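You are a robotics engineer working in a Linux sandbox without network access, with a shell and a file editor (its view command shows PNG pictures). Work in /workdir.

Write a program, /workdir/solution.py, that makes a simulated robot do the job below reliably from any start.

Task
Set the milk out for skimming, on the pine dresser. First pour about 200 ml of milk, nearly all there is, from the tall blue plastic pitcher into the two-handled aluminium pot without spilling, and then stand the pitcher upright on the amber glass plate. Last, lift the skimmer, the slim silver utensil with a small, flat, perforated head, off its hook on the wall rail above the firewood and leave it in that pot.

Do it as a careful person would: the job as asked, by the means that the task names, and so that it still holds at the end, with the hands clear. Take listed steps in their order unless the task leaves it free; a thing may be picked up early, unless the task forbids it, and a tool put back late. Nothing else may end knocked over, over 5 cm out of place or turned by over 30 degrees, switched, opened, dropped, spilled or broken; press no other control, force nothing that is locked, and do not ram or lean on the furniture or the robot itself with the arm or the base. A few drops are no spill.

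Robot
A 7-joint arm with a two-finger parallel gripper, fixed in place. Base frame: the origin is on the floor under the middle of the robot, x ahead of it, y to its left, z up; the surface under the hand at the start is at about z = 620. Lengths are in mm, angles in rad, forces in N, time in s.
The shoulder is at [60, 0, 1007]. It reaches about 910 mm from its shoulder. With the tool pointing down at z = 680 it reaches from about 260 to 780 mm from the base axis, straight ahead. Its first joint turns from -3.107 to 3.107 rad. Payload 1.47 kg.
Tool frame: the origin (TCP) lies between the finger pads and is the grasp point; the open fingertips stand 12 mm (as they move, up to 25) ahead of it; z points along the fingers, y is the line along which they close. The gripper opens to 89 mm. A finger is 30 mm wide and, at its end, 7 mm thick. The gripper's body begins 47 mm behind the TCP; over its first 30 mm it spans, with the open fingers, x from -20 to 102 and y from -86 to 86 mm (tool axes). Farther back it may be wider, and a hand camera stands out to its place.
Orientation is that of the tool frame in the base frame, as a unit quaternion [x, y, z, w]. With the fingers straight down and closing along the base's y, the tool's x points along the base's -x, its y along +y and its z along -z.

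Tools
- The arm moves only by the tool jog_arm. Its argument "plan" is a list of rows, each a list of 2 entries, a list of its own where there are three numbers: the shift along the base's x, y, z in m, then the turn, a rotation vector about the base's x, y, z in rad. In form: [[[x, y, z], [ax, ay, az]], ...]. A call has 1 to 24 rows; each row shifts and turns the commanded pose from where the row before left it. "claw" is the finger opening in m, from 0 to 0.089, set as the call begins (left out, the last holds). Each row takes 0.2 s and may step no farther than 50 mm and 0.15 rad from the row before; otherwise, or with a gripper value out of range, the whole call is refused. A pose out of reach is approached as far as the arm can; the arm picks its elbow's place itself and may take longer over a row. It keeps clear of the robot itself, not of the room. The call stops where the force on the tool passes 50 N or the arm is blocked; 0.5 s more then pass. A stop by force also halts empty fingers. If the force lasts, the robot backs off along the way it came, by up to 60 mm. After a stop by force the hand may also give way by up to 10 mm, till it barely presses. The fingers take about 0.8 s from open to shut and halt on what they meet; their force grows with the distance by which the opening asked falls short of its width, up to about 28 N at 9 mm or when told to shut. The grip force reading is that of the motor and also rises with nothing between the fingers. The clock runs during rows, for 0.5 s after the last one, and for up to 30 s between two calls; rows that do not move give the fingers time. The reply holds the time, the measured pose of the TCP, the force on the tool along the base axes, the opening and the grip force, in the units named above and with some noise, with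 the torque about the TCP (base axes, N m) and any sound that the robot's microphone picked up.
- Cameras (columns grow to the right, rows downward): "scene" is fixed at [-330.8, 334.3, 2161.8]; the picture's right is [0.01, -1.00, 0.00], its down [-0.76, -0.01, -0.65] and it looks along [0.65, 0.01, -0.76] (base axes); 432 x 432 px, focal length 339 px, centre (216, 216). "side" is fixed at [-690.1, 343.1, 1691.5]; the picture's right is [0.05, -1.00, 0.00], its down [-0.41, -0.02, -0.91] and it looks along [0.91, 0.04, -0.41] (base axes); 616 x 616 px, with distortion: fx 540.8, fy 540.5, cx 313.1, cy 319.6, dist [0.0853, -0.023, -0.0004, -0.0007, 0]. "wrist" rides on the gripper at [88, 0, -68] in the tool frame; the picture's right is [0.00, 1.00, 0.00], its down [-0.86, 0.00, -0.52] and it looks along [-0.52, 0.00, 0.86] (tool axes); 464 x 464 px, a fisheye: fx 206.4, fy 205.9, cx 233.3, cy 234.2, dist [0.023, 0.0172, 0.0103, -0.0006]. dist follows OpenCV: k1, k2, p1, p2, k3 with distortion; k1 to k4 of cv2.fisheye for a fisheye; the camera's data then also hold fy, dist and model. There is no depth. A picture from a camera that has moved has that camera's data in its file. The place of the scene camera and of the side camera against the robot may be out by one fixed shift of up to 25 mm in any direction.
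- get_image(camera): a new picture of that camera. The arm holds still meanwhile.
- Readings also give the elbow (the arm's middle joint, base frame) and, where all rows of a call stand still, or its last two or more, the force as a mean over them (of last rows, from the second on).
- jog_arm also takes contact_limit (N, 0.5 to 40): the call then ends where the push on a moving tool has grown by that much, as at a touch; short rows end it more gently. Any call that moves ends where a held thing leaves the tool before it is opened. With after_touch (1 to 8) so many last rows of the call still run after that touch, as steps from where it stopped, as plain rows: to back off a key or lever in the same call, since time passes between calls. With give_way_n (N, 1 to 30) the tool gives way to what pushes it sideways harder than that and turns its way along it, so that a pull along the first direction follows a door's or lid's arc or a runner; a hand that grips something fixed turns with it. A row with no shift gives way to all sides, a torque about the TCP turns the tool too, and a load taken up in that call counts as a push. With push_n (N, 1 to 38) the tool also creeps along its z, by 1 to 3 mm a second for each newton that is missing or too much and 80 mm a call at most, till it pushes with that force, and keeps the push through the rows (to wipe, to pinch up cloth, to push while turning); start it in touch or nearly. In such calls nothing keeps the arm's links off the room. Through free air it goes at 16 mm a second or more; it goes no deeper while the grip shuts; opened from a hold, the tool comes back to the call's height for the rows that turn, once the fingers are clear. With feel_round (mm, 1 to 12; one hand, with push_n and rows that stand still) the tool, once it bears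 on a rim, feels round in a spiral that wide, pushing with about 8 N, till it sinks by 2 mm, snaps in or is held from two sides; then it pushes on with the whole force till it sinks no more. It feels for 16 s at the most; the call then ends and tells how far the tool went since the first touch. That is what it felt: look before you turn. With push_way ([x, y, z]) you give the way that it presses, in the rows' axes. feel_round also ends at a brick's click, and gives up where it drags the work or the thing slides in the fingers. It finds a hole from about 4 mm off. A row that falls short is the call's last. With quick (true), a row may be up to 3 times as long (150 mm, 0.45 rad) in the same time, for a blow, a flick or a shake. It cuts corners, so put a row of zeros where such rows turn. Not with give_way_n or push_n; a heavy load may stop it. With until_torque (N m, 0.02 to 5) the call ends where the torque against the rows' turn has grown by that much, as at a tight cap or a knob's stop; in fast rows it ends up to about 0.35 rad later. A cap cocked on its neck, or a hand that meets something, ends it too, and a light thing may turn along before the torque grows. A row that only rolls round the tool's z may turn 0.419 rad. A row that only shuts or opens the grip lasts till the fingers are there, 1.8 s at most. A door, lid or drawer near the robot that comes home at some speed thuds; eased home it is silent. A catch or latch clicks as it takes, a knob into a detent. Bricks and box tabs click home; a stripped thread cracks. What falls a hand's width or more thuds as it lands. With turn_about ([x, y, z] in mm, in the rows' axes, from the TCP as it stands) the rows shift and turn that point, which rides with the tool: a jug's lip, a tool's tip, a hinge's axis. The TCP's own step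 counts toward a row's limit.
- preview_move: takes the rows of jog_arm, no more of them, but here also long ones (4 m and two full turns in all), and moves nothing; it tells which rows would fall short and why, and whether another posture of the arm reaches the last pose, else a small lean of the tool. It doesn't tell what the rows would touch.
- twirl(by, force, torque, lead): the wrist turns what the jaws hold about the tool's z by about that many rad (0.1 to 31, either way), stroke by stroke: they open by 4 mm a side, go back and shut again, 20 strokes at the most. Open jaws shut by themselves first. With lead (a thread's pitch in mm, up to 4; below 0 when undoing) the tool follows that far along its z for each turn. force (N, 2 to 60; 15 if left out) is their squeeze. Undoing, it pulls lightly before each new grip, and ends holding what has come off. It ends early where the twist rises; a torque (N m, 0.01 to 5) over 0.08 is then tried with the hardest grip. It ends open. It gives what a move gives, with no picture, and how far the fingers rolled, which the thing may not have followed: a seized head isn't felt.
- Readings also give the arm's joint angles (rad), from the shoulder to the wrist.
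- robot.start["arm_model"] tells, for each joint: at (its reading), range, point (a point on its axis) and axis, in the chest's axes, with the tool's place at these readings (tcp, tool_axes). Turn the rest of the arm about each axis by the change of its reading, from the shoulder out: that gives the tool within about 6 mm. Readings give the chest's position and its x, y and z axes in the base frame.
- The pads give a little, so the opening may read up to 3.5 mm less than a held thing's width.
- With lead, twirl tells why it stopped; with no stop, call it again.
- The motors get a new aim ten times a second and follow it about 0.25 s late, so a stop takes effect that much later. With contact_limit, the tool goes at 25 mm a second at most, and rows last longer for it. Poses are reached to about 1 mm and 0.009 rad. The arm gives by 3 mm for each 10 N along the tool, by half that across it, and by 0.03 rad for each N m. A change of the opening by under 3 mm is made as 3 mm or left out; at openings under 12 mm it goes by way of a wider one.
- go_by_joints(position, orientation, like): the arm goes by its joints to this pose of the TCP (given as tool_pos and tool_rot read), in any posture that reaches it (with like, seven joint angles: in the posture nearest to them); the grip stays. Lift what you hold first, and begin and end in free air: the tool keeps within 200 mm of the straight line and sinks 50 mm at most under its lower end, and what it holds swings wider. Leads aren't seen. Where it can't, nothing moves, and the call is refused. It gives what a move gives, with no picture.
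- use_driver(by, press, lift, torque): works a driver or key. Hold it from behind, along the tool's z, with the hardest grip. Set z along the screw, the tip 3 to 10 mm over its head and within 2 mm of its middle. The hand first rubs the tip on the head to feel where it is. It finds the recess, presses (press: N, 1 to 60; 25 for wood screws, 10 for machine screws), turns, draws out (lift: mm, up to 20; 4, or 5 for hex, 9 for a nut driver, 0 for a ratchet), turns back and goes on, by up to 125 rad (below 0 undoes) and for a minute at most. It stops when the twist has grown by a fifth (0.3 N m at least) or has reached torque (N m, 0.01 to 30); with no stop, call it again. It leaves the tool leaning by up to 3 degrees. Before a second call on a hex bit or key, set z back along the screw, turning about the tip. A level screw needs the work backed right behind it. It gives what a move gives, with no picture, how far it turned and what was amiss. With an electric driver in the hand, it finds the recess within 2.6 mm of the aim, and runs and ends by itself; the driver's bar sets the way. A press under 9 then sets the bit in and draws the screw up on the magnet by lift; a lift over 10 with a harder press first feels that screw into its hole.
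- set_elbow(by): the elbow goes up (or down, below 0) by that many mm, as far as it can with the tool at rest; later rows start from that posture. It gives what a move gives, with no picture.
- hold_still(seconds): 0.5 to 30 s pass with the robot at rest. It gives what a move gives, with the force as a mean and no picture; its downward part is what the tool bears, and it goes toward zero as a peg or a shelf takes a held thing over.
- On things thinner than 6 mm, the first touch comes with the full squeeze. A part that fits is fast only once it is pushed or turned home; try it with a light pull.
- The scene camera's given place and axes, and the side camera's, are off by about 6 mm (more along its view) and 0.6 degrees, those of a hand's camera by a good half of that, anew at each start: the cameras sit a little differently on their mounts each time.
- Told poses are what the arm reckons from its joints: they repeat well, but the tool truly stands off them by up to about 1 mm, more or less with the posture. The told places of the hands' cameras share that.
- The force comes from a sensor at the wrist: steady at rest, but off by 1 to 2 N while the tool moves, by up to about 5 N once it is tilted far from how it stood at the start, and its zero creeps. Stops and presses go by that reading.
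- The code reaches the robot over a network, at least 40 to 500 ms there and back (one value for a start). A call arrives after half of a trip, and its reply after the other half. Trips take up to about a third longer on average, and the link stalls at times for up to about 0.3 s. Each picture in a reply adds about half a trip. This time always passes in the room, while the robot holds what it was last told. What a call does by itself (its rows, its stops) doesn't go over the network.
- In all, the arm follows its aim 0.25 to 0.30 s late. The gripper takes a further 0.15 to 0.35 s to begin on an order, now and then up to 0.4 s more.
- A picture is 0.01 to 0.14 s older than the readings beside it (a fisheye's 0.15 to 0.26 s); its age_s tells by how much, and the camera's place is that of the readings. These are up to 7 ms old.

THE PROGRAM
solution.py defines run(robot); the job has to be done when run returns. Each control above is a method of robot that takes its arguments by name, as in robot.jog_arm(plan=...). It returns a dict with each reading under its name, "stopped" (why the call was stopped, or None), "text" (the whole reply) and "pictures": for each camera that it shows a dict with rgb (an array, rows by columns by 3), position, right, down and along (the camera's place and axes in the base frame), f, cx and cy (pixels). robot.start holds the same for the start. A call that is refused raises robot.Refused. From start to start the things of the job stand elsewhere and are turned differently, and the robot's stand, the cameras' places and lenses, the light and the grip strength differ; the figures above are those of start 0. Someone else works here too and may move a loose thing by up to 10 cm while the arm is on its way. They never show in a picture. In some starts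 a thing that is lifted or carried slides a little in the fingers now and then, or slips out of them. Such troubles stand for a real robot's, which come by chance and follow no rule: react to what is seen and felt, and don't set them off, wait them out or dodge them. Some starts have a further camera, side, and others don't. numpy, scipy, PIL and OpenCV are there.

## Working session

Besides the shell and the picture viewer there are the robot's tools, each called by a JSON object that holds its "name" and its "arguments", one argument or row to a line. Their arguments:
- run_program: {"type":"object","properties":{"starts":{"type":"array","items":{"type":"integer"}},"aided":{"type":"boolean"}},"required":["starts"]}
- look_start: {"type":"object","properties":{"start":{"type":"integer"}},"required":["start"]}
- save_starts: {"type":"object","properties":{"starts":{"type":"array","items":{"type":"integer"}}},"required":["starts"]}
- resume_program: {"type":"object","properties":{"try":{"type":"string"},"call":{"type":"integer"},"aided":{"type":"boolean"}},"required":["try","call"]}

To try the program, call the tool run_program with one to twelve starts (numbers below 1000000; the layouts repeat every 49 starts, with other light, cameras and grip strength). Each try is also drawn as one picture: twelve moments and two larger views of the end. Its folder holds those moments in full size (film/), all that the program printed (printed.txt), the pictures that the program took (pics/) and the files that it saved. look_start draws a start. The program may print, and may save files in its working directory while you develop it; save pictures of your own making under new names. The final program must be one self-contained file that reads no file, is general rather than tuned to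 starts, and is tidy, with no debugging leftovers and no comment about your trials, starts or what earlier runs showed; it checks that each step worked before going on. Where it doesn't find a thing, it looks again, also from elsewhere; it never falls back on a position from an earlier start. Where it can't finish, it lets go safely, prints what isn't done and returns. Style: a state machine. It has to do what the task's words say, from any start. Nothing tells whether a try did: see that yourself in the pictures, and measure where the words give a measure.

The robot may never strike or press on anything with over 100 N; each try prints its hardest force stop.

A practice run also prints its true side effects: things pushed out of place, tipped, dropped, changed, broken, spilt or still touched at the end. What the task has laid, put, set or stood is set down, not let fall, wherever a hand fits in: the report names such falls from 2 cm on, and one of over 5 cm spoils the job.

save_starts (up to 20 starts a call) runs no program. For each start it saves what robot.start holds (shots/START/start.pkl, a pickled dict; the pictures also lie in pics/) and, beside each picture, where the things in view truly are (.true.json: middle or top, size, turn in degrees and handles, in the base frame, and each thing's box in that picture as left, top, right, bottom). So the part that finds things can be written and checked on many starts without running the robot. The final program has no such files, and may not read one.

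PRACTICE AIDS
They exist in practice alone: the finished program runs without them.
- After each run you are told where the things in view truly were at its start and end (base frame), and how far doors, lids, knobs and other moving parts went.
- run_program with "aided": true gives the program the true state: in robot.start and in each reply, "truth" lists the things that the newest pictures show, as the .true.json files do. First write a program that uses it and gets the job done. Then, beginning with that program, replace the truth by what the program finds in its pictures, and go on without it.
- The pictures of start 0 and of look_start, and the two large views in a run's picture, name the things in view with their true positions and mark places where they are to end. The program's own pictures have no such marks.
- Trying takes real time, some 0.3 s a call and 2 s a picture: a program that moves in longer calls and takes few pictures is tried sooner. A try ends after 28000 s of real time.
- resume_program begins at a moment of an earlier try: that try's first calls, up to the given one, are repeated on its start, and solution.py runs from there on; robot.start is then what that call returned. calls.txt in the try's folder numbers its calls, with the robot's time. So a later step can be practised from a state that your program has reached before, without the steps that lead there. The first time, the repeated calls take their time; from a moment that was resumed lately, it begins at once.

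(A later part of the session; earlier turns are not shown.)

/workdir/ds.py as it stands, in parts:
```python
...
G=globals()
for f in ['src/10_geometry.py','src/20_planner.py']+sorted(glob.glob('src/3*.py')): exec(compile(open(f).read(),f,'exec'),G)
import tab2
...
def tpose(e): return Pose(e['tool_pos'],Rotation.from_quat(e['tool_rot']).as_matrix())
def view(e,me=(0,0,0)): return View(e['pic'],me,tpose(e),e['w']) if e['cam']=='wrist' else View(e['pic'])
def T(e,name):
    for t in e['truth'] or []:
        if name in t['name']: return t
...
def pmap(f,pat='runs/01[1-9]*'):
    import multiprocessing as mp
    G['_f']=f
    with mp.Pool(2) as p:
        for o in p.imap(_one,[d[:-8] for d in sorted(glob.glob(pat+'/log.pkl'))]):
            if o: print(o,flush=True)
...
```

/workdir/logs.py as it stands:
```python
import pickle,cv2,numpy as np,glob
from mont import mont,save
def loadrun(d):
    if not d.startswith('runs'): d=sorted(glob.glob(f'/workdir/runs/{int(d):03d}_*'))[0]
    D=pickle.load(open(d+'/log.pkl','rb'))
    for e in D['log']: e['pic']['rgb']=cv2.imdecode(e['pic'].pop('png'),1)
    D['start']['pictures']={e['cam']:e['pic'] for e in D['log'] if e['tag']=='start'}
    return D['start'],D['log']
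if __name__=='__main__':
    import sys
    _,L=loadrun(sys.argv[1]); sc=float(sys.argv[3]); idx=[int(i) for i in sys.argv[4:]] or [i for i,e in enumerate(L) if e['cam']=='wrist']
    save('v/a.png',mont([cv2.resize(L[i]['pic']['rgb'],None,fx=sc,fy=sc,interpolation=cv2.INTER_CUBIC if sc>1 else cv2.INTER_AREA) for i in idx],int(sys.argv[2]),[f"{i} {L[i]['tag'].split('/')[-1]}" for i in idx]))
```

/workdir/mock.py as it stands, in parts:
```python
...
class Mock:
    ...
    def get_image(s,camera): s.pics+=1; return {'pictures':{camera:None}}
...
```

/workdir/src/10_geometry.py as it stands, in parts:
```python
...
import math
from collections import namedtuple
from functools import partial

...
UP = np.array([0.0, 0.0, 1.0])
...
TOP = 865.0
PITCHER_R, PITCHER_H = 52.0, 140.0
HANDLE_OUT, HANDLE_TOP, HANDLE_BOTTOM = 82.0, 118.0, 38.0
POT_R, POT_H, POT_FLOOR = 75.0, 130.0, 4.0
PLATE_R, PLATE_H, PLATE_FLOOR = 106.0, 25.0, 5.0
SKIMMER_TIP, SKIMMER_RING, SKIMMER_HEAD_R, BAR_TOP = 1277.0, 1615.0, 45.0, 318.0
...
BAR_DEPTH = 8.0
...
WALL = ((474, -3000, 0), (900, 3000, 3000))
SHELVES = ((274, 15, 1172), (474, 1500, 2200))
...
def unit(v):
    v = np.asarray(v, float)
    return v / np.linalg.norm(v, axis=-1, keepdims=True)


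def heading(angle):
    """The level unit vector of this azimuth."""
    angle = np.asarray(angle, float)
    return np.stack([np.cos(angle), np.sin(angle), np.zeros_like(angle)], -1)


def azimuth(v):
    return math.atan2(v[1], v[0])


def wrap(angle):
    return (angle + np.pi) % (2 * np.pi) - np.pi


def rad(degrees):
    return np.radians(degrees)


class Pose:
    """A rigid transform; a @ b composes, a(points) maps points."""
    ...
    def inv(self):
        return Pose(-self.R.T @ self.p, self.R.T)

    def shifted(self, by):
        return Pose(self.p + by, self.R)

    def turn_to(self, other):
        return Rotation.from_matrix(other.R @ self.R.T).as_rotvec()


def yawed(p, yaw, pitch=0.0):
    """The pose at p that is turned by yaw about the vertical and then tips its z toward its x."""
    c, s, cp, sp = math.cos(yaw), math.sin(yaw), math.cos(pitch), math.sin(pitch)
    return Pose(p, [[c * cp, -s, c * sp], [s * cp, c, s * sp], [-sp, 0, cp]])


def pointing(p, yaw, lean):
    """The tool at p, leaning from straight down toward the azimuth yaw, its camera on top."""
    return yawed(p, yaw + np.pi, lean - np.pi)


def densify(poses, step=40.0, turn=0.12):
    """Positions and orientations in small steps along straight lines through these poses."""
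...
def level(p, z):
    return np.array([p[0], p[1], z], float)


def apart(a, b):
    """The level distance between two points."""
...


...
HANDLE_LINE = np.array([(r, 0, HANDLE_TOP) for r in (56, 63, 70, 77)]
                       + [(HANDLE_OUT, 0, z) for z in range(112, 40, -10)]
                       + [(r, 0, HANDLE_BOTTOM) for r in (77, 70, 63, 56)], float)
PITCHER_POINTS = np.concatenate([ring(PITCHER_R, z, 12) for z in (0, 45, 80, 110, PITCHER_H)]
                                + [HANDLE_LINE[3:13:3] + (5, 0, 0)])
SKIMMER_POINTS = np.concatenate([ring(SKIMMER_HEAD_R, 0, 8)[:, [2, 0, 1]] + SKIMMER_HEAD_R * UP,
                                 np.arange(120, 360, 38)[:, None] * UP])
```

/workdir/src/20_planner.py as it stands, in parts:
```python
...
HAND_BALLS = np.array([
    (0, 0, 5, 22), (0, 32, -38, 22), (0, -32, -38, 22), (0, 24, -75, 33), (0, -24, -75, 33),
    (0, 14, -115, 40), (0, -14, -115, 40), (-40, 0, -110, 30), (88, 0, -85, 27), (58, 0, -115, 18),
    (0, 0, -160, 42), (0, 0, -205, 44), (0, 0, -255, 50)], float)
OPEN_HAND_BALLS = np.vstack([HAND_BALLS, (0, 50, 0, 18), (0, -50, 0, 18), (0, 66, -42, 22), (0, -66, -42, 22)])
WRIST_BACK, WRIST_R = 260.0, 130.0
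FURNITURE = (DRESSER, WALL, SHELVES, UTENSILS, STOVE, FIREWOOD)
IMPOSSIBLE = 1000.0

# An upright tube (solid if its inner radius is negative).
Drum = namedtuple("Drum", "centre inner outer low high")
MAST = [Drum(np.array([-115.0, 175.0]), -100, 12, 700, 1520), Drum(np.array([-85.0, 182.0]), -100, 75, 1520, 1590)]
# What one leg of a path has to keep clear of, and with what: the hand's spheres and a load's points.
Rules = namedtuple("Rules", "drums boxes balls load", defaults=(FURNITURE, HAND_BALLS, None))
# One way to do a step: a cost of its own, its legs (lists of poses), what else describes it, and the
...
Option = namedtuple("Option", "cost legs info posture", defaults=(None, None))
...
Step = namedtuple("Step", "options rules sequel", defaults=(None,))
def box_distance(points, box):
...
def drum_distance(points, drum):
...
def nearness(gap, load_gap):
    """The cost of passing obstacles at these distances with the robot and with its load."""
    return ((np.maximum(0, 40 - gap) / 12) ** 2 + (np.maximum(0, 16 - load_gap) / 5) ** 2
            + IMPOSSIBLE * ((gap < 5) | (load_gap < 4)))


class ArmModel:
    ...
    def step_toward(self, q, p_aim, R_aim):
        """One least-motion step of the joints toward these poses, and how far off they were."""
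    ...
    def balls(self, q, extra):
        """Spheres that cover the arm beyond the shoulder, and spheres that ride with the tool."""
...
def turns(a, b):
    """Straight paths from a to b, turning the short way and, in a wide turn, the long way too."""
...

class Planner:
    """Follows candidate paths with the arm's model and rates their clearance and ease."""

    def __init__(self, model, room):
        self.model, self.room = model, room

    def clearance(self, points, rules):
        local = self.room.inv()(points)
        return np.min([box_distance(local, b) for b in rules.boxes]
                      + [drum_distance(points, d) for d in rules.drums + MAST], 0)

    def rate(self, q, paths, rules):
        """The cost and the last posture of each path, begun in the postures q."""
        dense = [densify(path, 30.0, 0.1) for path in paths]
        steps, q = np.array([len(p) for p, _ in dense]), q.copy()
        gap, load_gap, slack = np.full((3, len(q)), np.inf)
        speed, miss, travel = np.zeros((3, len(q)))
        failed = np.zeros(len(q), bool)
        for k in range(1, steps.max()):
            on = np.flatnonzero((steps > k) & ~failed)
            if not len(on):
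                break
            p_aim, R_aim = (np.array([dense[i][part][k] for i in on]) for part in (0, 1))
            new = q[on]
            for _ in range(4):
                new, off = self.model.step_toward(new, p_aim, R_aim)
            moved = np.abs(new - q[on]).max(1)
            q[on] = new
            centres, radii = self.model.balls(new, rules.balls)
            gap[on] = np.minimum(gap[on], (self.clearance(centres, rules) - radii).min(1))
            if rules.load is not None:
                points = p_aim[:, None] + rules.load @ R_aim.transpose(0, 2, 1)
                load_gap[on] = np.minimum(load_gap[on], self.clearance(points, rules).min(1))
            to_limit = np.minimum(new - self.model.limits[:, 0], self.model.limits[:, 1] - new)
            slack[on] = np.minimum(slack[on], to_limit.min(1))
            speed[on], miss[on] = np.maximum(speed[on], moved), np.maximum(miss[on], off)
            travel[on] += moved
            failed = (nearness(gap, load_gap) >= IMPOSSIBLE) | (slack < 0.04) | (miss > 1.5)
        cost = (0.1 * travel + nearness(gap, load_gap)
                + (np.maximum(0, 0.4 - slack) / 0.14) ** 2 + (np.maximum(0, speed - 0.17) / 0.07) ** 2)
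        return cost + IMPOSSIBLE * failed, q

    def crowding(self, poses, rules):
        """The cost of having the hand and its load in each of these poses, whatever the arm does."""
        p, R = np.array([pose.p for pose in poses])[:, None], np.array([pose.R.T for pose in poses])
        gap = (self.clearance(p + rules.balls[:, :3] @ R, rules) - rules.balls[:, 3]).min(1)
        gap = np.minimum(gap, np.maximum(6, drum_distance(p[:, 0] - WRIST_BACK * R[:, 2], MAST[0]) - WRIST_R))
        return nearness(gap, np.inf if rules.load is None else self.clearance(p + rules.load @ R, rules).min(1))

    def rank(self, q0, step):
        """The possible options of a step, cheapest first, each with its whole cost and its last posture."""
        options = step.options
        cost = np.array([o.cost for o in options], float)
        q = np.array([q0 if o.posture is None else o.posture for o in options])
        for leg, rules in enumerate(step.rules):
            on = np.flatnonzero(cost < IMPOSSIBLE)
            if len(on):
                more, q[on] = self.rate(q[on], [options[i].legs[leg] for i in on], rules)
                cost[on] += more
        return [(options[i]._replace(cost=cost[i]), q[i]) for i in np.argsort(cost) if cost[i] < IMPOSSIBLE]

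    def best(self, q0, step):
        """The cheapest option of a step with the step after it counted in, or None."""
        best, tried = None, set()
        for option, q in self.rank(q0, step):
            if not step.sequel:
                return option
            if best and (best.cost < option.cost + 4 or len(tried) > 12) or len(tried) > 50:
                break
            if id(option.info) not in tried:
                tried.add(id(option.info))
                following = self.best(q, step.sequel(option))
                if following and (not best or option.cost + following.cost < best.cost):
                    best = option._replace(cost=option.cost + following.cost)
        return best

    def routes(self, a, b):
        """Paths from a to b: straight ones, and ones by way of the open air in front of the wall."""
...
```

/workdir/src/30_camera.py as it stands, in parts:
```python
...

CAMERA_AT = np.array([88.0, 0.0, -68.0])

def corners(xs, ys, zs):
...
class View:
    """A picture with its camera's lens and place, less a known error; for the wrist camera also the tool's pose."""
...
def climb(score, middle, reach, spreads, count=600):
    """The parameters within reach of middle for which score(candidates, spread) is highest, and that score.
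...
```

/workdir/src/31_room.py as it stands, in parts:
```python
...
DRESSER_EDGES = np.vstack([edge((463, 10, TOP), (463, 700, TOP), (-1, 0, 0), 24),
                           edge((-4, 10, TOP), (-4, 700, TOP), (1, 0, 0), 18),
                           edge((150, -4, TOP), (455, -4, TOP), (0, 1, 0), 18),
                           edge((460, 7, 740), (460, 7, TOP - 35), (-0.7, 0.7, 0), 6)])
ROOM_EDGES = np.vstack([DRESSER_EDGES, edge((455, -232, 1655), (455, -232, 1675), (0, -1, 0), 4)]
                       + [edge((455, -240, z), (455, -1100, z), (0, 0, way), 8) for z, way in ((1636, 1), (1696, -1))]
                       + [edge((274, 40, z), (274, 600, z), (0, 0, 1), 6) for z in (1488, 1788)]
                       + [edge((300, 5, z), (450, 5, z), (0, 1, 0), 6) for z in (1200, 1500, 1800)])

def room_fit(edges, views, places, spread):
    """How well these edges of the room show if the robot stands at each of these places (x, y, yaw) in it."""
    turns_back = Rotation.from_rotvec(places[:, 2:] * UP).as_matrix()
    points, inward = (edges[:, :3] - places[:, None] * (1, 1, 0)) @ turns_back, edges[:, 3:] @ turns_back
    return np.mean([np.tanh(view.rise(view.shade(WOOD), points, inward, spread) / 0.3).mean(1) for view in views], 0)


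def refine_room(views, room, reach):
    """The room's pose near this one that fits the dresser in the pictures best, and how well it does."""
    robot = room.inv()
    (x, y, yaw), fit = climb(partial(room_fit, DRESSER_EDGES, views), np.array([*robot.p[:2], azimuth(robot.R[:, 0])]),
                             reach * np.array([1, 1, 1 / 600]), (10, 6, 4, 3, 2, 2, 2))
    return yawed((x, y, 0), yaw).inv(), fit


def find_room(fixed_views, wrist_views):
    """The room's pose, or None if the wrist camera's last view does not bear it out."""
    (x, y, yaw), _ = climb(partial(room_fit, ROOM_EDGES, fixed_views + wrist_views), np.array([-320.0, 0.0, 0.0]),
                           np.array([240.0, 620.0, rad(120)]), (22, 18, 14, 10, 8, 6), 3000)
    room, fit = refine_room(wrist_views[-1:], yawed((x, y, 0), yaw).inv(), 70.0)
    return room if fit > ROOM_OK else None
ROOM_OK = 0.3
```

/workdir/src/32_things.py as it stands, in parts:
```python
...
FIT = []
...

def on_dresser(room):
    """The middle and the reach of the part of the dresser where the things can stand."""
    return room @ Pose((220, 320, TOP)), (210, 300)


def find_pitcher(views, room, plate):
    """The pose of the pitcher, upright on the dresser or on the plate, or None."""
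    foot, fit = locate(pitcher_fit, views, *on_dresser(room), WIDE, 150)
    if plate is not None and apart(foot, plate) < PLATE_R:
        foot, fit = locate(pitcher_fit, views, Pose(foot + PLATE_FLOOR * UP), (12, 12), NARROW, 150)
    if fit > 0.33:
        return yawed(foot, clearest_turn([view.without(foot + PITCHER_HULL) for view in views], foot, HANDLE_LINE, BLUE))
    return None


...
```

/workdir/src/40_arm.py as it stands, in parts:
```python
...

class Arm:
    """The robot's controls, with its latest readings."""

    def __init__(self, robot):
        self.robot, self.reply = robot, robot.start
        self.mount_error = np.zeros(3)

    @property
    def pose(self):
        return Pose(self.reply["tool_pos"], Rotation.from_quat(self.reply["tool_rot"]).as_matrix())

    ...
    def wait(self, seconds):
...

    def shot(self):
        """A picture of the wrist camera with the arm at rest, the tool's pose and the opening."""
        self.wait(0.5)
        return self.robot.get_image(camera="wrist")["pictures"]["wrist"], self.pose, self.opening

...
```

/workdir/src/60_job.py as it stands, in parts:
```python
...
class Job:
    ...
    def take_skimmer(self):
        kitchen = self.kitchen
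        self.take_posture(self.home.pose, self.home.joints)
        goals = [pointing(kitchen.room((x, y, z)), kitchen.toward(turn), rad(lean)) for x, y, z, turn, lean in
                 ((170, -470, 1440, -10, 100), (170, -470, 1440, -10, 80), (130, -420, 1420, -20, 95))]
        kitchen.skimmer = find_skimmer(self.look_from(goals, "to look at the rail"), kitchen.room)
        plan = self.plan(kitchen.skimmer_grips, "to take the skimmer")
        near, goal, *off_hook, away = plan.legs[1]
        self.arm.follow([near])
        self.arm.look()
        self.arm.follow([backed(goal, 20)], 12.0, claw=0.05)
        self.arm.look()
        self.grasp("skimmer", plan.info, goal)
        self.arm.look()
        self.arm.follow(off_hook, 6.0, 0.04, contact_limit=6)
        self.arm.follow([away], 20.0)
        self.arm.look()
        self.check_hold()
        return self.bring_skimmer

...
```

View /workdir/v/a.png

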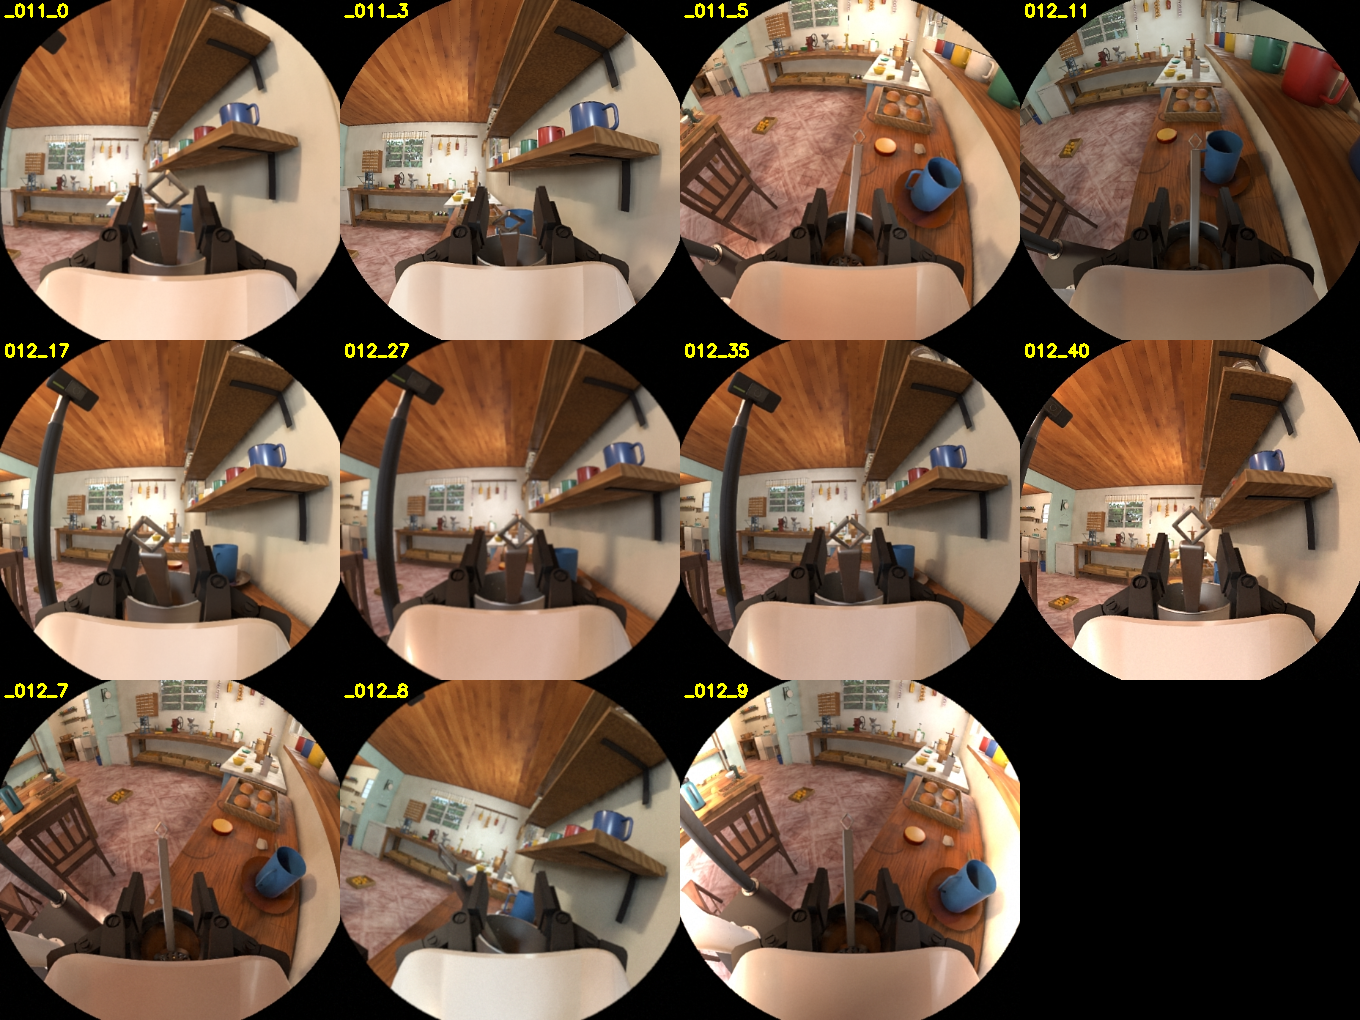

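```bash
cd /workdir && cat > t1.py <<'E'
from ds import *
import re
def f(n,L,me):
    es=[e for e in L if 'bring_skimmer' in e['tag'] and e['cam']=='wrist']
    if not es: return
    d='runs/'+n.replace('/','_start'); pr=open(d+'/printed.txt').read(); m=re.search(r'skimmer down (\S+)',pr)
    last=es[-1]; k=T(L[-1],'skimmer'); pot=level(T(L[-1],'boiler')['centre'],TOP)
    c=np.array(k['centre']); ax=math.sin(rad(k['tilt']))*unit(level(c-pot,0))+math.cos(rad(k['tilt']))*UP
    top=c+176*ax; k0=T(es[-2],'skimmer'); tp=tpose(es[-2])
    return f"down {float(m.group(1)):.1f} lean {k0 and k0['tilt']}->{k['tilt']} toollean {np.degrees(np.arccos(-tp.R[2,2])):.0f} top r{apart(top,pot):.0f} z{top[2]:.0f} top in tool at rest {tp.inv()(top)} at clear {tpose(last).inv()(top)} clear z {last['tool_pos'][2]:.0f}"
pmap(f)
E
OMP_NUM_THREADS=1 python t1.py; grep -h "lower" runs/012_start{7,8,17}/trace.txt | grep contact | cut -c1-260
```

```text
011/0   down -2.7 lean 20->45 toollean 124 top r187 z1118 top in tool at rest [122.    1.5 -37.8] at clear [45.   1.4 -3.7] clear z 1083
011/3   down -2.8 lean 27->45 toollean 123 top r187 z1118 top in tool at rest [ 91.3   0.4 -35.8] at clear [13.3 -0.  -1.8] clear z 1108
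011/5   down 4.3 lean 19->48 toollean 68 top r192 z1110 top in tool at rest [97.3 13.  86.9] at clear [ 16.7  10.7 204.5] clear z 1170
012/11  down 3.0 lean 34->48 toollean 70 top r193 z1110 top in tool at rest [90.3  9.9 78.2] at clear [  9.3  10.1 191.8] clear z 1167
012/17  down -3.2 lean 21->45 toollean 124 top r187 z1118 top in tool at rest [122.1   0.1 -37.7] at clear [45.6 -0.7 -3. ] clear z 1082
012/27  down -1.9 lean 20->45 toollean 124 top r187 z1118 top in tool at rest [121.2  10.2 -36.8] at clear [44.7 11.1 -3.5] clear z 1083
012/35  down -2.6 lean 21->45 toollean 124 top r187 z1118 top in tool at rest [121.8   0.1 -37. ] at clear [45.6 -0.5 -3.9] clear z 1083
012/40  down 0.1 lean 28->45 toollean 131 top r186 z1118 top in tool at rest [117.2  -2.5 -18.5] at clear [48.9 -3.4  7.8] clear z 1076
012/7   down -0.1 lean 34->48 toollean 70 top r193 z1110 top in tool at rest [82.1 -9.9 74.2] at clear [ -2.4 -11.  189.6] clear z 1177
012/8   down 4.6 lean 27->45 toollean 122 top r187 z1118 top in tool at rest [111.6 -21.6 -22.8] at clear [ 44.7 -48.8  17.2] clear z 1090
012/9   down 6.7 lean 33->47 toollean 70 top r190 z1113 top in tool at rest [89.6 -7.8 75.9] at clear [ 10.9  -8.  188.3] clear z 1167
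170 t256 set_aside/lower jog12 {'contact_limit': 2.5} p[378. 476. 978.] w3.2 g24.9 F[0.0, 0.3, -1.8] T[0.0, -0.04, 0.01] stopped in row 8: the force on the tool changed by as much as was asked; the commanded pose now lies on the row's line, as far along as the
197 t296 stand_on_plate/lower jog13 {'contact_limit': 2.5} p[537. 535. 962.] w8.0 g27.8 F[-0.3, -0.1, -0.4] T[0.02, -0.04, -0.03] stopped in row 11: the force on the tool changed by as much as was asked; the commanded pose now lies on the row's line, as far al
236 t367 bring_skimmer/lower jog15 {'contact_limit': 2.5} p[ 350.  365. 1058.] w17.6 g28.1 F[0.0, 0.2, -2.0] T[0.18, 0.12, 0.02] stopped in row 12: the force on the tool changed by as much as was asked; the commanded pose now lies on the row's line, as far alo
42 t56 set_aside/lower jog12 {'contact_limit': 2.5} p[453. 367. 980.] w2.7 g25.5 F[-0.1, 0.0, -1.9] T[-0.05, 0.18, -0.01] stopped in row 7: the force on the tool changed by as much as was asked; the commanded pose now lies on the row's line, as far along as th
76 t102 set_aside/lower jog12 {'contact_limit': 2.5} p[448. 358. 982.] w5.4 g28.0 F[-0.1, -0.2, -2.4] T[0.0, 0.12, 0.0] stopped in row 6: the force on the tool changed by as much as was asked; the commanded pose now lies on the row's line, as far along as the 
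110 t148 set_aside/lower jog12 {'contact_limit': 2.5} p[447. 355. 977.] w6.5 g28.0 F[0.0, 0.2, -1.9] T[-0.02, 0.14, 0.01] stopped in row 10: the force on the tool changed by as much as was asked; the commanded pose now lies on the row's line, as far along as t
144 t193 set_aside/lower jog12 {'contact_limit': 2.5} p[447. 353. 977.] w6.8 g28.0 F[-0.3, -0.3, -1.5] T[0.02, 0.12, 0.0] stopped in row 9: the force on the tool changed by as much as was asked; the commanded pose now lies on the row's line, as far along as th
176 t236 set_aside/lower jog12 {'contact_limit': 2.5} p[448. 359. 980.] w6.8 g27.6 F[0.1, 0.3, -1.9] T[-0.04, 0.17, 0.01] stopped in row 7: the force on the tool changed by as much as was asked; the commanded pose now lies on the row's line, as far along as th
207 t278 set_aside/lower jog12 {'contact_limit': 2.5} p[449. 359. 981.] w4.1 g26.1 F[0.1, 0.0, -1.7] T[-0.01, 0.15, 0.0] stopped in row 7: the force on the tool changed by as much as was asked; the commanded pose now lies on the row's line, as far along as the
242 t324 set_aside/lower jog12 {'contact_limit': 2.5} p[449. 358. 982.] w4.8 g26.6 F[-0.2, -0.3, -2.5] T[0.03, 0.14, -0.01] stopped in row 6: the force on the tool changed by as much as was asked; the commanded pose now lies on the row's line, as far along as 
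279 t372 set_aside/lower jog12 {'contact_limit': 2.5} p[447. 354. 985.] w2.7 g25.1 F[-0.1, 0.1, -1.4] T[-0.04, 0.15, 0.0] stopped in row 10: the force on the tool changed by as much as was asked; the commanded pose now lies on the row's line, as far along as t
311 t414 set_aside/lower jog12 {'contact_limit': 2.5} p[448. 360. 982.] w4.8 g27.2 F[0.2, 0.0, -1.8] T[-0.11, 0.09, -0.01] stopped in row 6: the force on the tool changed by as much as was asked; the commanded pose now lies on the row's line, as far along as t
345 t459 set_aside/lower jog12 {'contact_limit': 2.5} p[447. 354. 979.] w6.8 g28.1 F[0.4, -0.1, -1.8] T[-0.05, 0.12, 0.0] stopped in row 10: the force on the tool changed by as much as was asked; the commanded pose now lies on the row's line, as far along as t
476 t656 set_aside/lower jog12 {'contact_limit': 2.5} p[398. 380. 978.] w4.4 g26.3 F[0.1, 0.3, 0.9] T[-0.05, 0.02, -0.01] stopped in row 8: the force on the tool changed by as much as was asked; the commanded pose now lies on the row's line, as far along as th
502 t693 stand_on_plate/lower jog13 {'contact_limit': 2.5} p[516. 505. 961.] w8.2 g27.8 F[0.7, 0.2, 0.7] T[-0.01, 0.15, 0.04] stopped in row 11: the force on the tool changed by as much as was asked; the commanded pose now lies on the row's line, as far along 
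538 t760 bring_skimmer/lower jog15 {'contact_limit': 2.5} p[ 446.  103. 1050.] w17.7 g28.0 F[0.9, 0.3, -2.1] T[0.17, 0.0, 0.14] stopped in row 10: the force on the tool changed by as much as was asked; the commanded pose now lies on the row's line, as far alon
145 t228 set_aside/lower jog12 {'contact_limit': 2.5} p[-23. 512. 977.] w5.8 g27.2 F[0.3, 0.1, -0.6] T[0.04, 0.11, 0.02] stopped in row 9: the force on the tool changed by as much as was asked; the commanded pose now lies on the row's line, as far along as the
173 t267 stand_on_plate/lower jog13 {'contact_limit': 2.5} p[153. 664. 961.] w8.0 g27.8 F[0.6, 0.0, 0.1] T[0.01, 0.12, 0.05] stopped in row 12: the force on the tool changed by as much as was asked; the commanded pose now lies on the row's line, as far along a
211 t344 bring_skimmer/lower jog15 {'contact_limit': 2.5} p[ 277.  309. 1038.] w18.2 g27.7 F[0.9, -0.2, -0.5] T[-0.02, -0.15, 0.07] stopped in row 13: the force on the tool changed by as much as was asked; the commanded pose now lies on the row's line, as far 
```

```bash
cd /workdir && python - <<'E'
p='src/10_geometry.py'; s=open(p).read()
s=s.replace("from collections import namedtuple\n","from collections import Counter, namedtuple\nfrom contextlib import suppress\n")
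open(p,'w').write(s)

p='src/20_planner.py'; s=open(p).read()
s=s.replace("IMPOSSIBLE = 1000.0\n","""# The least gaps for the robot and for its load, and the least way left to a joint's limit.
LEAST, IMPOSSIBLE = np.array([5.0, 4.0, 0.04]), 1000.0
""")
s=s.replace("defaults=(FURNITURE, HAND_BALLS, None))","defaults=(FURNITURE, HAND_BALLS, np.empty((0, 3))))")
s=s.replace("IMPOSSIBLE * ((gap < 5) | (load_gap < 4)))","IMPOSSIBLE * ((gap < LEAST[0]) | (load_gap < LEAST[1])))")
a=s.index('class Planner'); b=s.index('    def best(self')
s=s[:a]+'''class Planner:
    """Follows candidate paths with the arm's model and rates their clearance and ease.

    With a whim, chance adds up to that much to each cost, so that a step is not tried twice in the same way.
    """

    def __init__(self, model, room):
        self.model, self.room = model, room
        self.whim, self.random = 0.0, np.random.default_rng(0)

    def clearance(self, points, rules):
        local = self.room.inv()(points)
        return np.min([box_distance(local, b) for b in rules.boxes]
                      + [drum_distance(points, d) for d in rules.drums + MAST], 0)

    def margins(self, q, rules):
        """For each posture: the gaps that the robot and its load leave, and the way left to a joint's limit."""
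        centres, radii = self.model.balls(q, np.vstack([rules.balls, rules.load @ np.eye(3, 4)]))
        gaps = self.clearance(centres, rules) - radii
        to_limit = np.minimum(q - self.model.limits[:, 0], self.model.limits[:, 1] - q)
        return np.column_stack([part.min(1, initial=1000) for part in (gaps[:, radii > 0], gaps[:, radii == 0], to_limit)])

    def rate(self, q, paths, rules, first_leg):
        """The cost and the last posture of each path, begun in the postures q; a first leg may begin in a tight spot."""
        dense = [densify(path, 30.0, 0.1) for path in paths]
        steps, q = np.array([len(p) for p, _ in dense]), q.copy()
        grace = np.maximum(0, 2 * LEAST - self.margins(q, rules)) if first_leg else np.zeros((len(q), 3))
        least, failed = np.full((len(q), 3), np.inf), np.zeros(len(q), bool)
        speed, travel = np.zeros((2, len(q)))
        for k in range(1, steps.max()):
            on = np.flatnonzero((steps > k) & ~failed)
            if not len(on):
                break
            p_aim, R_aim = (np.array([dense[i][part][k] for i in on]) for part in (0, 1))
            new = q[on]
            for _ in range(4):
                new, off = self.model.step_toward(new, p_aim, R_aim)
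            moved = np.abs(new - q[on]).max(1)
            q[on], speed[on], travel[on] = new, np.maximum(speed[on], moved), travel[on] + moved
            least[on] = np.minimum(least[on], self.margins(new, rules) + grace[on] * max(0, 1.25 - k / 4))
            failed[on] = (least[on] < LEAST).any(1) | (off > 1.5)
        gap, load_gap, slack = least.T
        cost = (0.1 * travel + nearness(gap, load_gap)
                + (np.maximum(0, 0.4 - slack) / 0.14) ** 2 + (np.maximum(0, speed - 0.17) / 0.07) ** 2)
        return cost + IMPOSSIBLE * failed, q

    def crowding(self, poses, rules):
        """The cost of having the hand and its load in each of these poses, whatever the arm does."""
        p, R = np.array([pose.p for pose in poses])[:, None], np.array([pose.R.T for pose in poses])
        gap = (self.clearance(p + rules.balls[:, :3] @ R, rules) - rules.balls[:, 3]).min(1)
        gap = np.minimum(gap, np.maximum(6, drum_distance(p[:, 0] - WRIST_BACK * R[:, 2], MAST[0]) - WRIST_R))
        return nearness(gap, self.clearance(p + rules.load @ R, rules).min(1, initial=1000))

    def rank(self, q0, step):
        """The possible options of a step, cheapest first, each with its whole cost and its last posture."""
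        options = step.options
        cost = np.array([o.cost for o in options]) + self.whim * self.random.random(len(options))
        q = np.array([q0 if o.posture is None else o.posture for o in options])
        for leg, rules in enumerate(step.rules):
            on = np.flatnonzero(cost < IMPOSSIBLE)
            if len(on):
                more, q[on] = self.rate(q[on], [options[i].legs[leg] for i in on], rules, leg == 0)
                cost[on] += more
        return [(options[i]._replace(cost=cost[i]), q[i]) for i in np.argsort(cost) if cost[i] < IMPOSSIBLE]

'''+s[b:]
open(p,'w').write(s)

p='src/30_camera.py'; s=open(p).read()
s=s.replace("CAMERA_AT = np.array([88.0, 0.0, -68.0])","CAMERA_AT, CAMERA_ALONG = np.array([88.0, 0.0, -68.0]), np.array([-0.52, 0.0, 0.86])")
open(p,'w').write(s)

p='src/31_room.py'; s=open(p).read()
a=s.index('def refine_room')
s=s[:a]+'''def refine_room(views, room, reach):
    """The room's pose near this one that fits the dresser in these views best, or None."""
    robot = room.inv()
    (x, y, yaw), fit = climb(partial(room_fit, DRESSER_EDGES, views), np.array([*robot.p[:2], azimuth(robot.R[:, 0])]),
                             reach * np.array([1, 1, 1 / 600]), (10, 6, 4, 3, 2, 2, 2))
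    FIT[:] = [fit]
    return yawed((x, y, 0), yaw).inv() if fit > 0.3 else None


def find_room(fixed_views, wrist_views):
    """The room's pose, for a robot within reach of the dresser and the rail, or None."""
    (x, y, yaw), _ = climb(partial(room_fit, ROOM_EDGES, fixed_views + wrist_views), np.array([-300.0, -190.0, 0.0]),
                           np.array([170.0, 320.0, rad(100)]), (22, 18, 14, 10, 8, 6), 3000)
    room = yawed((x, y, 0), yaw).inv()
    toward_dresser = sorted(wrist_views, key=lambda view: unit(on_dresser(room)[0].p - view.at) @ view.axes[:, 2])
    return refine_room(toward_dresser[-1:], room, 70.0)
'''
a=s.index('def room_fit')
s=s[:a]+'''def on_dresser(room):
    """The middle and the reach of the part of the dresser where the things can stand."""
    return room @ Pose((220, 320, TOP)), (210, 300)


'''+s[a:]
open(p,'w').write(s)

p='src/32_things.py'; s=open(p).read()
a=s.index('def on_dresser'); b=s.index('def find_pitcher')
s=s[:a]+s[b:]
open(p,'w').write(s)

p='src/40_arm.py'; s=open(p).read()
s=s.replace('''class Arm:
    """The robot's controls, with its latest readings."""
''','''class NoWay(Trouble):
    """No clear path is found for a step."""


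class Arm:
    """The robot's controls, with its latest readings and what is known of its cameras' errors."""
''')
s=s.replace("        self.mount_error = np.zeros(3)\n","        self.fixed_cameras, self.errors = [name for name in robot.start[\"pictures\"] if name != \"wrist\"], {}\n")
a=s.index('    def shot(self)')
s=s[:a]+'''    def picture(self, camera):
        return self.robot.get_image(camera=camera)["pictures"][camera]

    def shot(self):
        """A picture of the wrist camera with the arm at rest, the tool's pose and the opening."""
        self.wait(0.5)
        return self.picture("wrist"), self.pose, self.opening

    def look(self):
        picture, tool, opening = self.shot()
        return View(picture, self.errors["wrist"], tool, opening)

    def fixed_views(self):
        return [View(self.picture(name), self.errors[name]) for name in self.fixed_cameras]
'''
open(p,'w').write(s)
E
cat > src/50_ways.py <<'E'


# ---------------------------------------------------------------- grips and ways

RIM_DEPTH, HANDLE_HOLD, CARRY_HEIGHT, HOVER = 28.0, 93.0, 40.0, 65.0
# By tilt (degrees): how far the lip stays short of the pot's middle, and how high over its rim.
LIP_PATH = np.array([(0, 140, 50), (30, 108, 55), (45, 78, 57), (60, 32, 57), (75, 27, 47), (90, 22, 33),
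                     (110, 15, 33)], float)
# The ring's way off its hook: out from the wall, up, and the skimmer's swing (degrees).
UNHOOK_PATH = ((0, 0, 0), (0, 7, 3), (12, 10.5, 10), (15.5, 13.5, 13), (18.5, 17.5, 14), (20.5, 22, 14), (24, 25, 14),
               (34, 30, 13), (55, 30, 8), (125, 0, 8))
RING = (SKIMMER_RING - SKIMMER_TIP) * UP


def rim_grip(around, side, lean):
    """The tool in the pitcher's frame, pinching its wall from above."""
    radius = PITCHER_R - 3.5 - 4.0 * abs(lean)
    return pointing(radius * heading(around) + (PITCHER_H - RIM_DEPTH) * UP, around + side * np.pi / 2, lean)


def handle_grip(lean):
    """The tool in the pitcher's frame, pinching the upright bar of its handle."""
    return pointing((HANDLE_OUT + 2, 0, HANDLE_HOLD), np.pi, lean)


def is_secure(grip):
    """Whether the pads still lie well on the pitcher's handle or on its wall."""
    if np.linalg.norm(HANDLE_LINE - grip.p, axis=1).min() < 15:
        return True
    return math.hypot(*grip.p[:2]) < PITCHER_R + 12 and grip.p[2] < PITCHER_H - 13


def backed(pose, by):
    return pose.shifted(-by * pose.R[:, 2])


def drawn_back(pose, by, up):
    """The pose moved back on the level, and up."""
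    return pose.shifted(up * UP - by * heading(azimuth(pose.R[:, 0] + pose.R[:, 2])))


class Pour(namedtuple("Pour", "aim way lip extra")):
    """Tipping the pitcher toward the azimuth way, over the place lip of its rim, into a pot at aim."""

    def pitcher(self, tilt):
        short, over = (np.interp(tilt, LIP_PATH[:, 0], LIP_PATH[:, k]) for k in (1, 2))
        lip = level(self.aim, TOP + POT_H + over + self.extra * np.clip(tilt / 90, 0, 1)) - short * heading(self.way)
        return yawed(lip, self.way, rad(tilt)) @ yawed((-PITCHER_R, 0, -PITCHER_H), -self.lip)

    def path(self, grip, first, last, every):
        tilts = np.linspace(first, last, max(1, math.ceil(abs(last - first) / every)) + 1)
        return [self.pitcher(t) @ grip for t in tilts]


def leaning_skimmer(pot, way, lean, spin):
    """The skimmer's poses over the pot, in it, and on its floor with the bar leaning on the rim toward way."""
    turned = yawed((0, 0, 0), way, lean) @ yawed((0, 0, 0), spin) @ Pose(-SKIMMER_HEAD_R * UP)
    face = abs(turned.R[2, 0])
    height = POT_FLOOR + SKIMMER_HEAD_R * math.sqrt(1 - face ** 2) + 4 * face
    out = POT_R - 2 - 9 / math.cos(lean) - (POT_H - height) * math.tan(lean)
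    return [turned.shifted(level(pot, TOP + height + up) + r * heading(way))
            for r, up in ((min(out, 5), POT_H + 30), (min(out, 5), 40), (out, 14), (out, 0))]


class Kitchen:
    """Where things are known to be, and the ways to do each step of the job among them."""

    def __init__(self, model):
        self.model, self.planner = model, Planner(model, Pose())
        self.pitcher = self.pot = self.plate = self.skimmer = None
        self.postures, self.obstacles = [], []

    @property
    def room(self):
        return self.planner.room

    @property
    def ready(self):
        """A pose in the open air over the dresser's corner."""
        return pointing(self.room((30, 80, 1220)), self.toward(30), rad(30))

    def toward(self, degrees):
        """The azimuth that lies this far to the left of the way to the wall."""
        return azimuth(self.room.R[:, 0]) + rad(degrees)

    def rules(self, pitcher=None, **others):
        """Keeping clear of the things on the dresser, among them a pitcher in this pose."""
        drums = list(self.obstacles)
        if self.pot is not None:
            drums += [Drum(self.pot.p, POT_R - 4, POT_R, TOP, TOP + POT_H)]
            drums += [Drum(self.pot((x, y, 0)), -100, 21, TOP + 98, TOP + POT_H - 6) for x in (-97, 97) for y in (-13, 13)]
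        if self.plate is not None:
            drums.append(Drum(self.plate, -100, PLATE_R + 4, TOP, TOP + PLATE_H))
        if pitcher is not None:
            foot = pitcher.p[2]
            drums += [Drum(pitcher.p, -100, PITCHER_R, foot, foot + PITCHER_H),
                      Drum(pitcher((70, 0, 0)), -100, 18, foot + HANDLE_BOTTOM, foot + HANDLE_TOP + 5)]
        return Rules(drums, **others)

    def carrying(self, grip):
        return self.rules(load=grip.inv()(PITCHER_POINTS))

    def afresh(self, step):
        """A step from the ready pose, with the choice of the arm's posture there."""
        return step._replace(options=[o._replace(posture=q) for q in self.postures for o in step.options])

    def travels(self, start, goals, **others):
        """To one of these poses, the first ones being preferred."""
        options = [Option(0.3 * i, [path]) for i, goal in enumerate(goals) for path in self.planner.routes(start, goal)]
        return Step(options, [self.rules(self.pitcher, balls=OPEN_HAND_BALLS, **others)])

    def retreats(self, start):
        """Away from whatever lies between the fingers."""
        goals = (backed(start, 70), drawn_back(start, 65, 15), backed(start, 40), start.shifted(70 * UP))
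        return Step([Option(3 * i, [[start, goal]]) for i, goal in enumerate(goals)], [self.rules()])

    def rim_grips(self, start, sequel):
        """To take the pitcher by its rim; sequel(start, grip) is what has to be done with it."""
        options = []
        for around, side, lean in itertools.product(range(45, 316, 15), (1, -1), (0, 12, -12, 22, -22)):
            grip = rim_grip(rad(around), side, rad(lean))
            goal = self.pitcher @ grip
            options += [Option((lean / 10) ** 2, [path, [path[-1], goal, goal.shifted(CARRY_HEIGHT * UP)]], grip)
                        for path in turns(start, goal.shifted((HOVER + 5) * UP))]
        return Step(options, [self.rules(self.pitcher, balls=OPEN_HAND_BALLS), self.rules()],
                    lambda option: sequel(option.legs[1][-1], option.info))

    def righted(self, start, grip):
        """The tool's pose that holds the pitcher upright where it is, at carrying height."""
        pitcher = start @ grip.inv()
        return yawed(level(pitcher.p, TOP + CARRY_HEIGHT), azimuth(pitcher.R[:, 0])) @ grip

    def pours(self, start, grip):
        """To bring the pitcher to the pot and to tip it."""
        here, around, options = self.righted(start, grip), azimuth(grip.p), []
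        side = np.sign(grip.R[:, 0] @ heading(around + np.pi / 2))
        for gap, way, (aside, extra) in itertools.product((120, 145, 105, 170), range(-135, -14, 15),
                                                          ((0, 0), (18, 0), (0, 20), (18, 20))):
            lip = around - side * rad(gap)
            if abs(wrap(lip)) > rad(50):
                pour = Pour(self.pot.p - aside * self.room.R[:, 0], self.toward(way), lip, extra)
                tipping = pour.path(grip, 0, 90, 15.0)
                options += [Option(0.06 * (aside + extra), [[start, *path], tipping], pour) for path in turns(here, tipping[0])]
        return Step(options, [self.carrying(grip)] * 2)

    def set_downs(self, start, grip, for_handle=True):
        """To stand the pitcher on the open dresser: close by, or so that it can go on by its handle."""
        here, bare, places = self.righted(start, grip), self.rules(), []
        held = here @ grip.inv()
        yaws = [self.toward(180 + turn) for turn in (-10, 10, 30, 50, 70)] if for_handle else [azimuth(held.R[:, 0])]
        spots = self.room(corners(range(70, 221, 25), range(70, 461, 26), (TOP,)))
        for spot, yaw in itertools.product([level(held.p, TOP), *spots], yaws):
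            free = min(apart(spot, drum.centre) - drum.outer for drum in bare.drums) - PITCHER_R
            if free > 5 and self.room.inv()(spot)[:2].min() > PITCHER_R + 3:
                reach = apart(yawed(spot, yaw)(grip.p), self.model.shoulder)
                places.append(((max(0, 40 - free) / 15) ** 2 + (max(0, reach - 590) / 40) ** 2
                               + apart(spot, held.p) / (200 if for_handle else 30), yawed(spot, yaw)))
        crowding = sum(self.planner.crowding([pitcher @ hold for _, pitcher in places], bare)
                       for hold in [grip] + [handle_grip(rad(48))] * for_handle)
        options = []
        for i in np.argsort(crowding + [cost for cost, _ in places])[:40]:
            cost, pitcher = places[i]
            goal = pitcher @ grip
            for rise in (0, 70):
                over, there = goal.shifted((CARRY_HEIGHT + rise) * UP), here.shifted(level(pitcher.p - held.p, rise))
                options += [Option(cost + rise / 15, [[start, here, *way], [over, goal, backed(goal, HOVER + 5)]], pitcher)
                            for way in turns(there, over) + turns(here.shifted(rise * UP), over)]
        sequel = (lambda option: self.afresh(self.handle_grips(self.ready, option.info))) if for_handle else None
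        return Step(options, [self.carrying(grip), bare], sequel)

    def handle_grips(self, start, pitcher):
        """To take the pitcher by its handle: only a hand that lies that flat fits under the shelf."""
        options = []
        for lean in (48, 40, 32, 58, 68):
            grip = handle_grip(rad(lean))
            goal = pitcher @ grip
            near, lifted = backed(goal, HOVER), level(goal.p, TOP + CARRY_HEIGHT + HANDLE_HOLD)
            options += [Option(abs(lean - 48) / 20, [path + [near], [near, goal, Pose(lifted, goal.R)]], grip)
                        for path in turns(start, backed(near, 30).shifted(70 * UP))]
        return Step(options, [self.rules(pitcher), self.rules()], lambda option: self.stands(option.legs[1][-1], option.info))

    def stands(self, start, grip):
        """To stand the pitcher on the plate."""
        here, options = self.righted(start, grip), []
        for turn, short in itertools.product(range(-15, 61, 15), (0, 6)):
            goal = yawed(level(self.plate, TOP + PLATE_FLOOR) - short * self.room.R[:, 0], self.toward(180 + turn)) @ grip
            over = goal.shifted((CARRY_HEIGHT - PLATE_FLOOR) * UP)
            options += [Option(short / 4, [[start, here, over], [over, goal, away]])
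                        for away in (backed(goal, HOVER), drawn_back(goal, 60, 8))]
        return Step(options, [self.carrying(grip), self.rules()])

    def unhooking(self, grip):
        """The tool's way from the skimmer's place, off its hook and into the open."""
        return [self.skimmer @ yawed(RING + (-out, 0, up), 0, rad(swing)) @ Pose(-RING) @ grip for out, up, swing in UNHOOK_PATH]

    def skimmer_grips(self, start):
        """To take the skimmer by its bar, with its ring in view, off its hook; the pads may turn it as they shut."""
        options = []
        for height, lean, turn in itertools.product(range(270, 149, -12), range(80, 121, 8), (0, -10, -18)):
            grip = pointing((0, 0, height), 0, rad(lean)) @ Pose((0, 0, -BAR_DEPTH))
            hidden = unit(grip.inv()(RING) - CAMERA_AT) @ CAMERA_ALONG < math.cos(rad(56))
            path = self.unhooking(yawed((0, 0, 0), rad(turn)) @ grip)
            near = backed(path[0], 70)
            options.append(Option(((270 - height) / 50) ** 2 + ((lean - 80) / 20) ** 2 + (turn / 14) ** 2 + 3 * hidden,
                                  [[start, near], [near, *path]], grip))
        return Step(options, [Rules([], balls=OPEN_HAND_BALLS), Rules([], (WALL, SHELVES))],
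                    lambda option: self.insertions(option.legs[1][-1], option.info))

    def insertions(self, start, grip):
        """To lean the skimmer in the pot."""
        bare = self.rules(self.pitcher)
        loaded = bare._replace(load=grip.inv()(SKIMMER_POINTS))
        costs, paths, options = [], [], []
        for facing, spin, lean in itertools.product(range(-30, 121, 15), range(-135, 181, 45), (42, 34, 27, 20)):
            costs.append((42 - lean) / 14 + 1.5 * abs(math.sin(rad(spin))))
            paths.append([p @ grip for p in leaning_skimmer(self.pot.p, self.toward(facing - spin), rad(lean), rad(spin))])
        crowding = sum(self.planner.crowding([path[k] for path in paths], rules)
                       for k, rules in ((0, loaded), (2, loaded), (3, bare)))
        for i in np.argsort(crowding + costs)[:50]:
            above, inside, near, rest = paths[i]
            away = backed(rest, 55).shifted(10 * UP)
            turned = Rotation.from_rotvec(start.turn_to(above) / 2).as_matrix() @ start.R
            vias = [[Pose(self.room((x, -150, (start.p[2] + above.p[2]) / 2 + 20)), turned)] for x in (60, 170)]
            options += [Option(costs[i], [[start, *via, above.shifted(20 * UP), above], [above, inside, near],
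                                          [near, rest, away, drawn_back(away, 80, 50)]], rest @ grip.inv())
                        for via in vias + [[]]]
        return Step(options, [loaded, loaded, bare])
E
```

```text
(no output)
```

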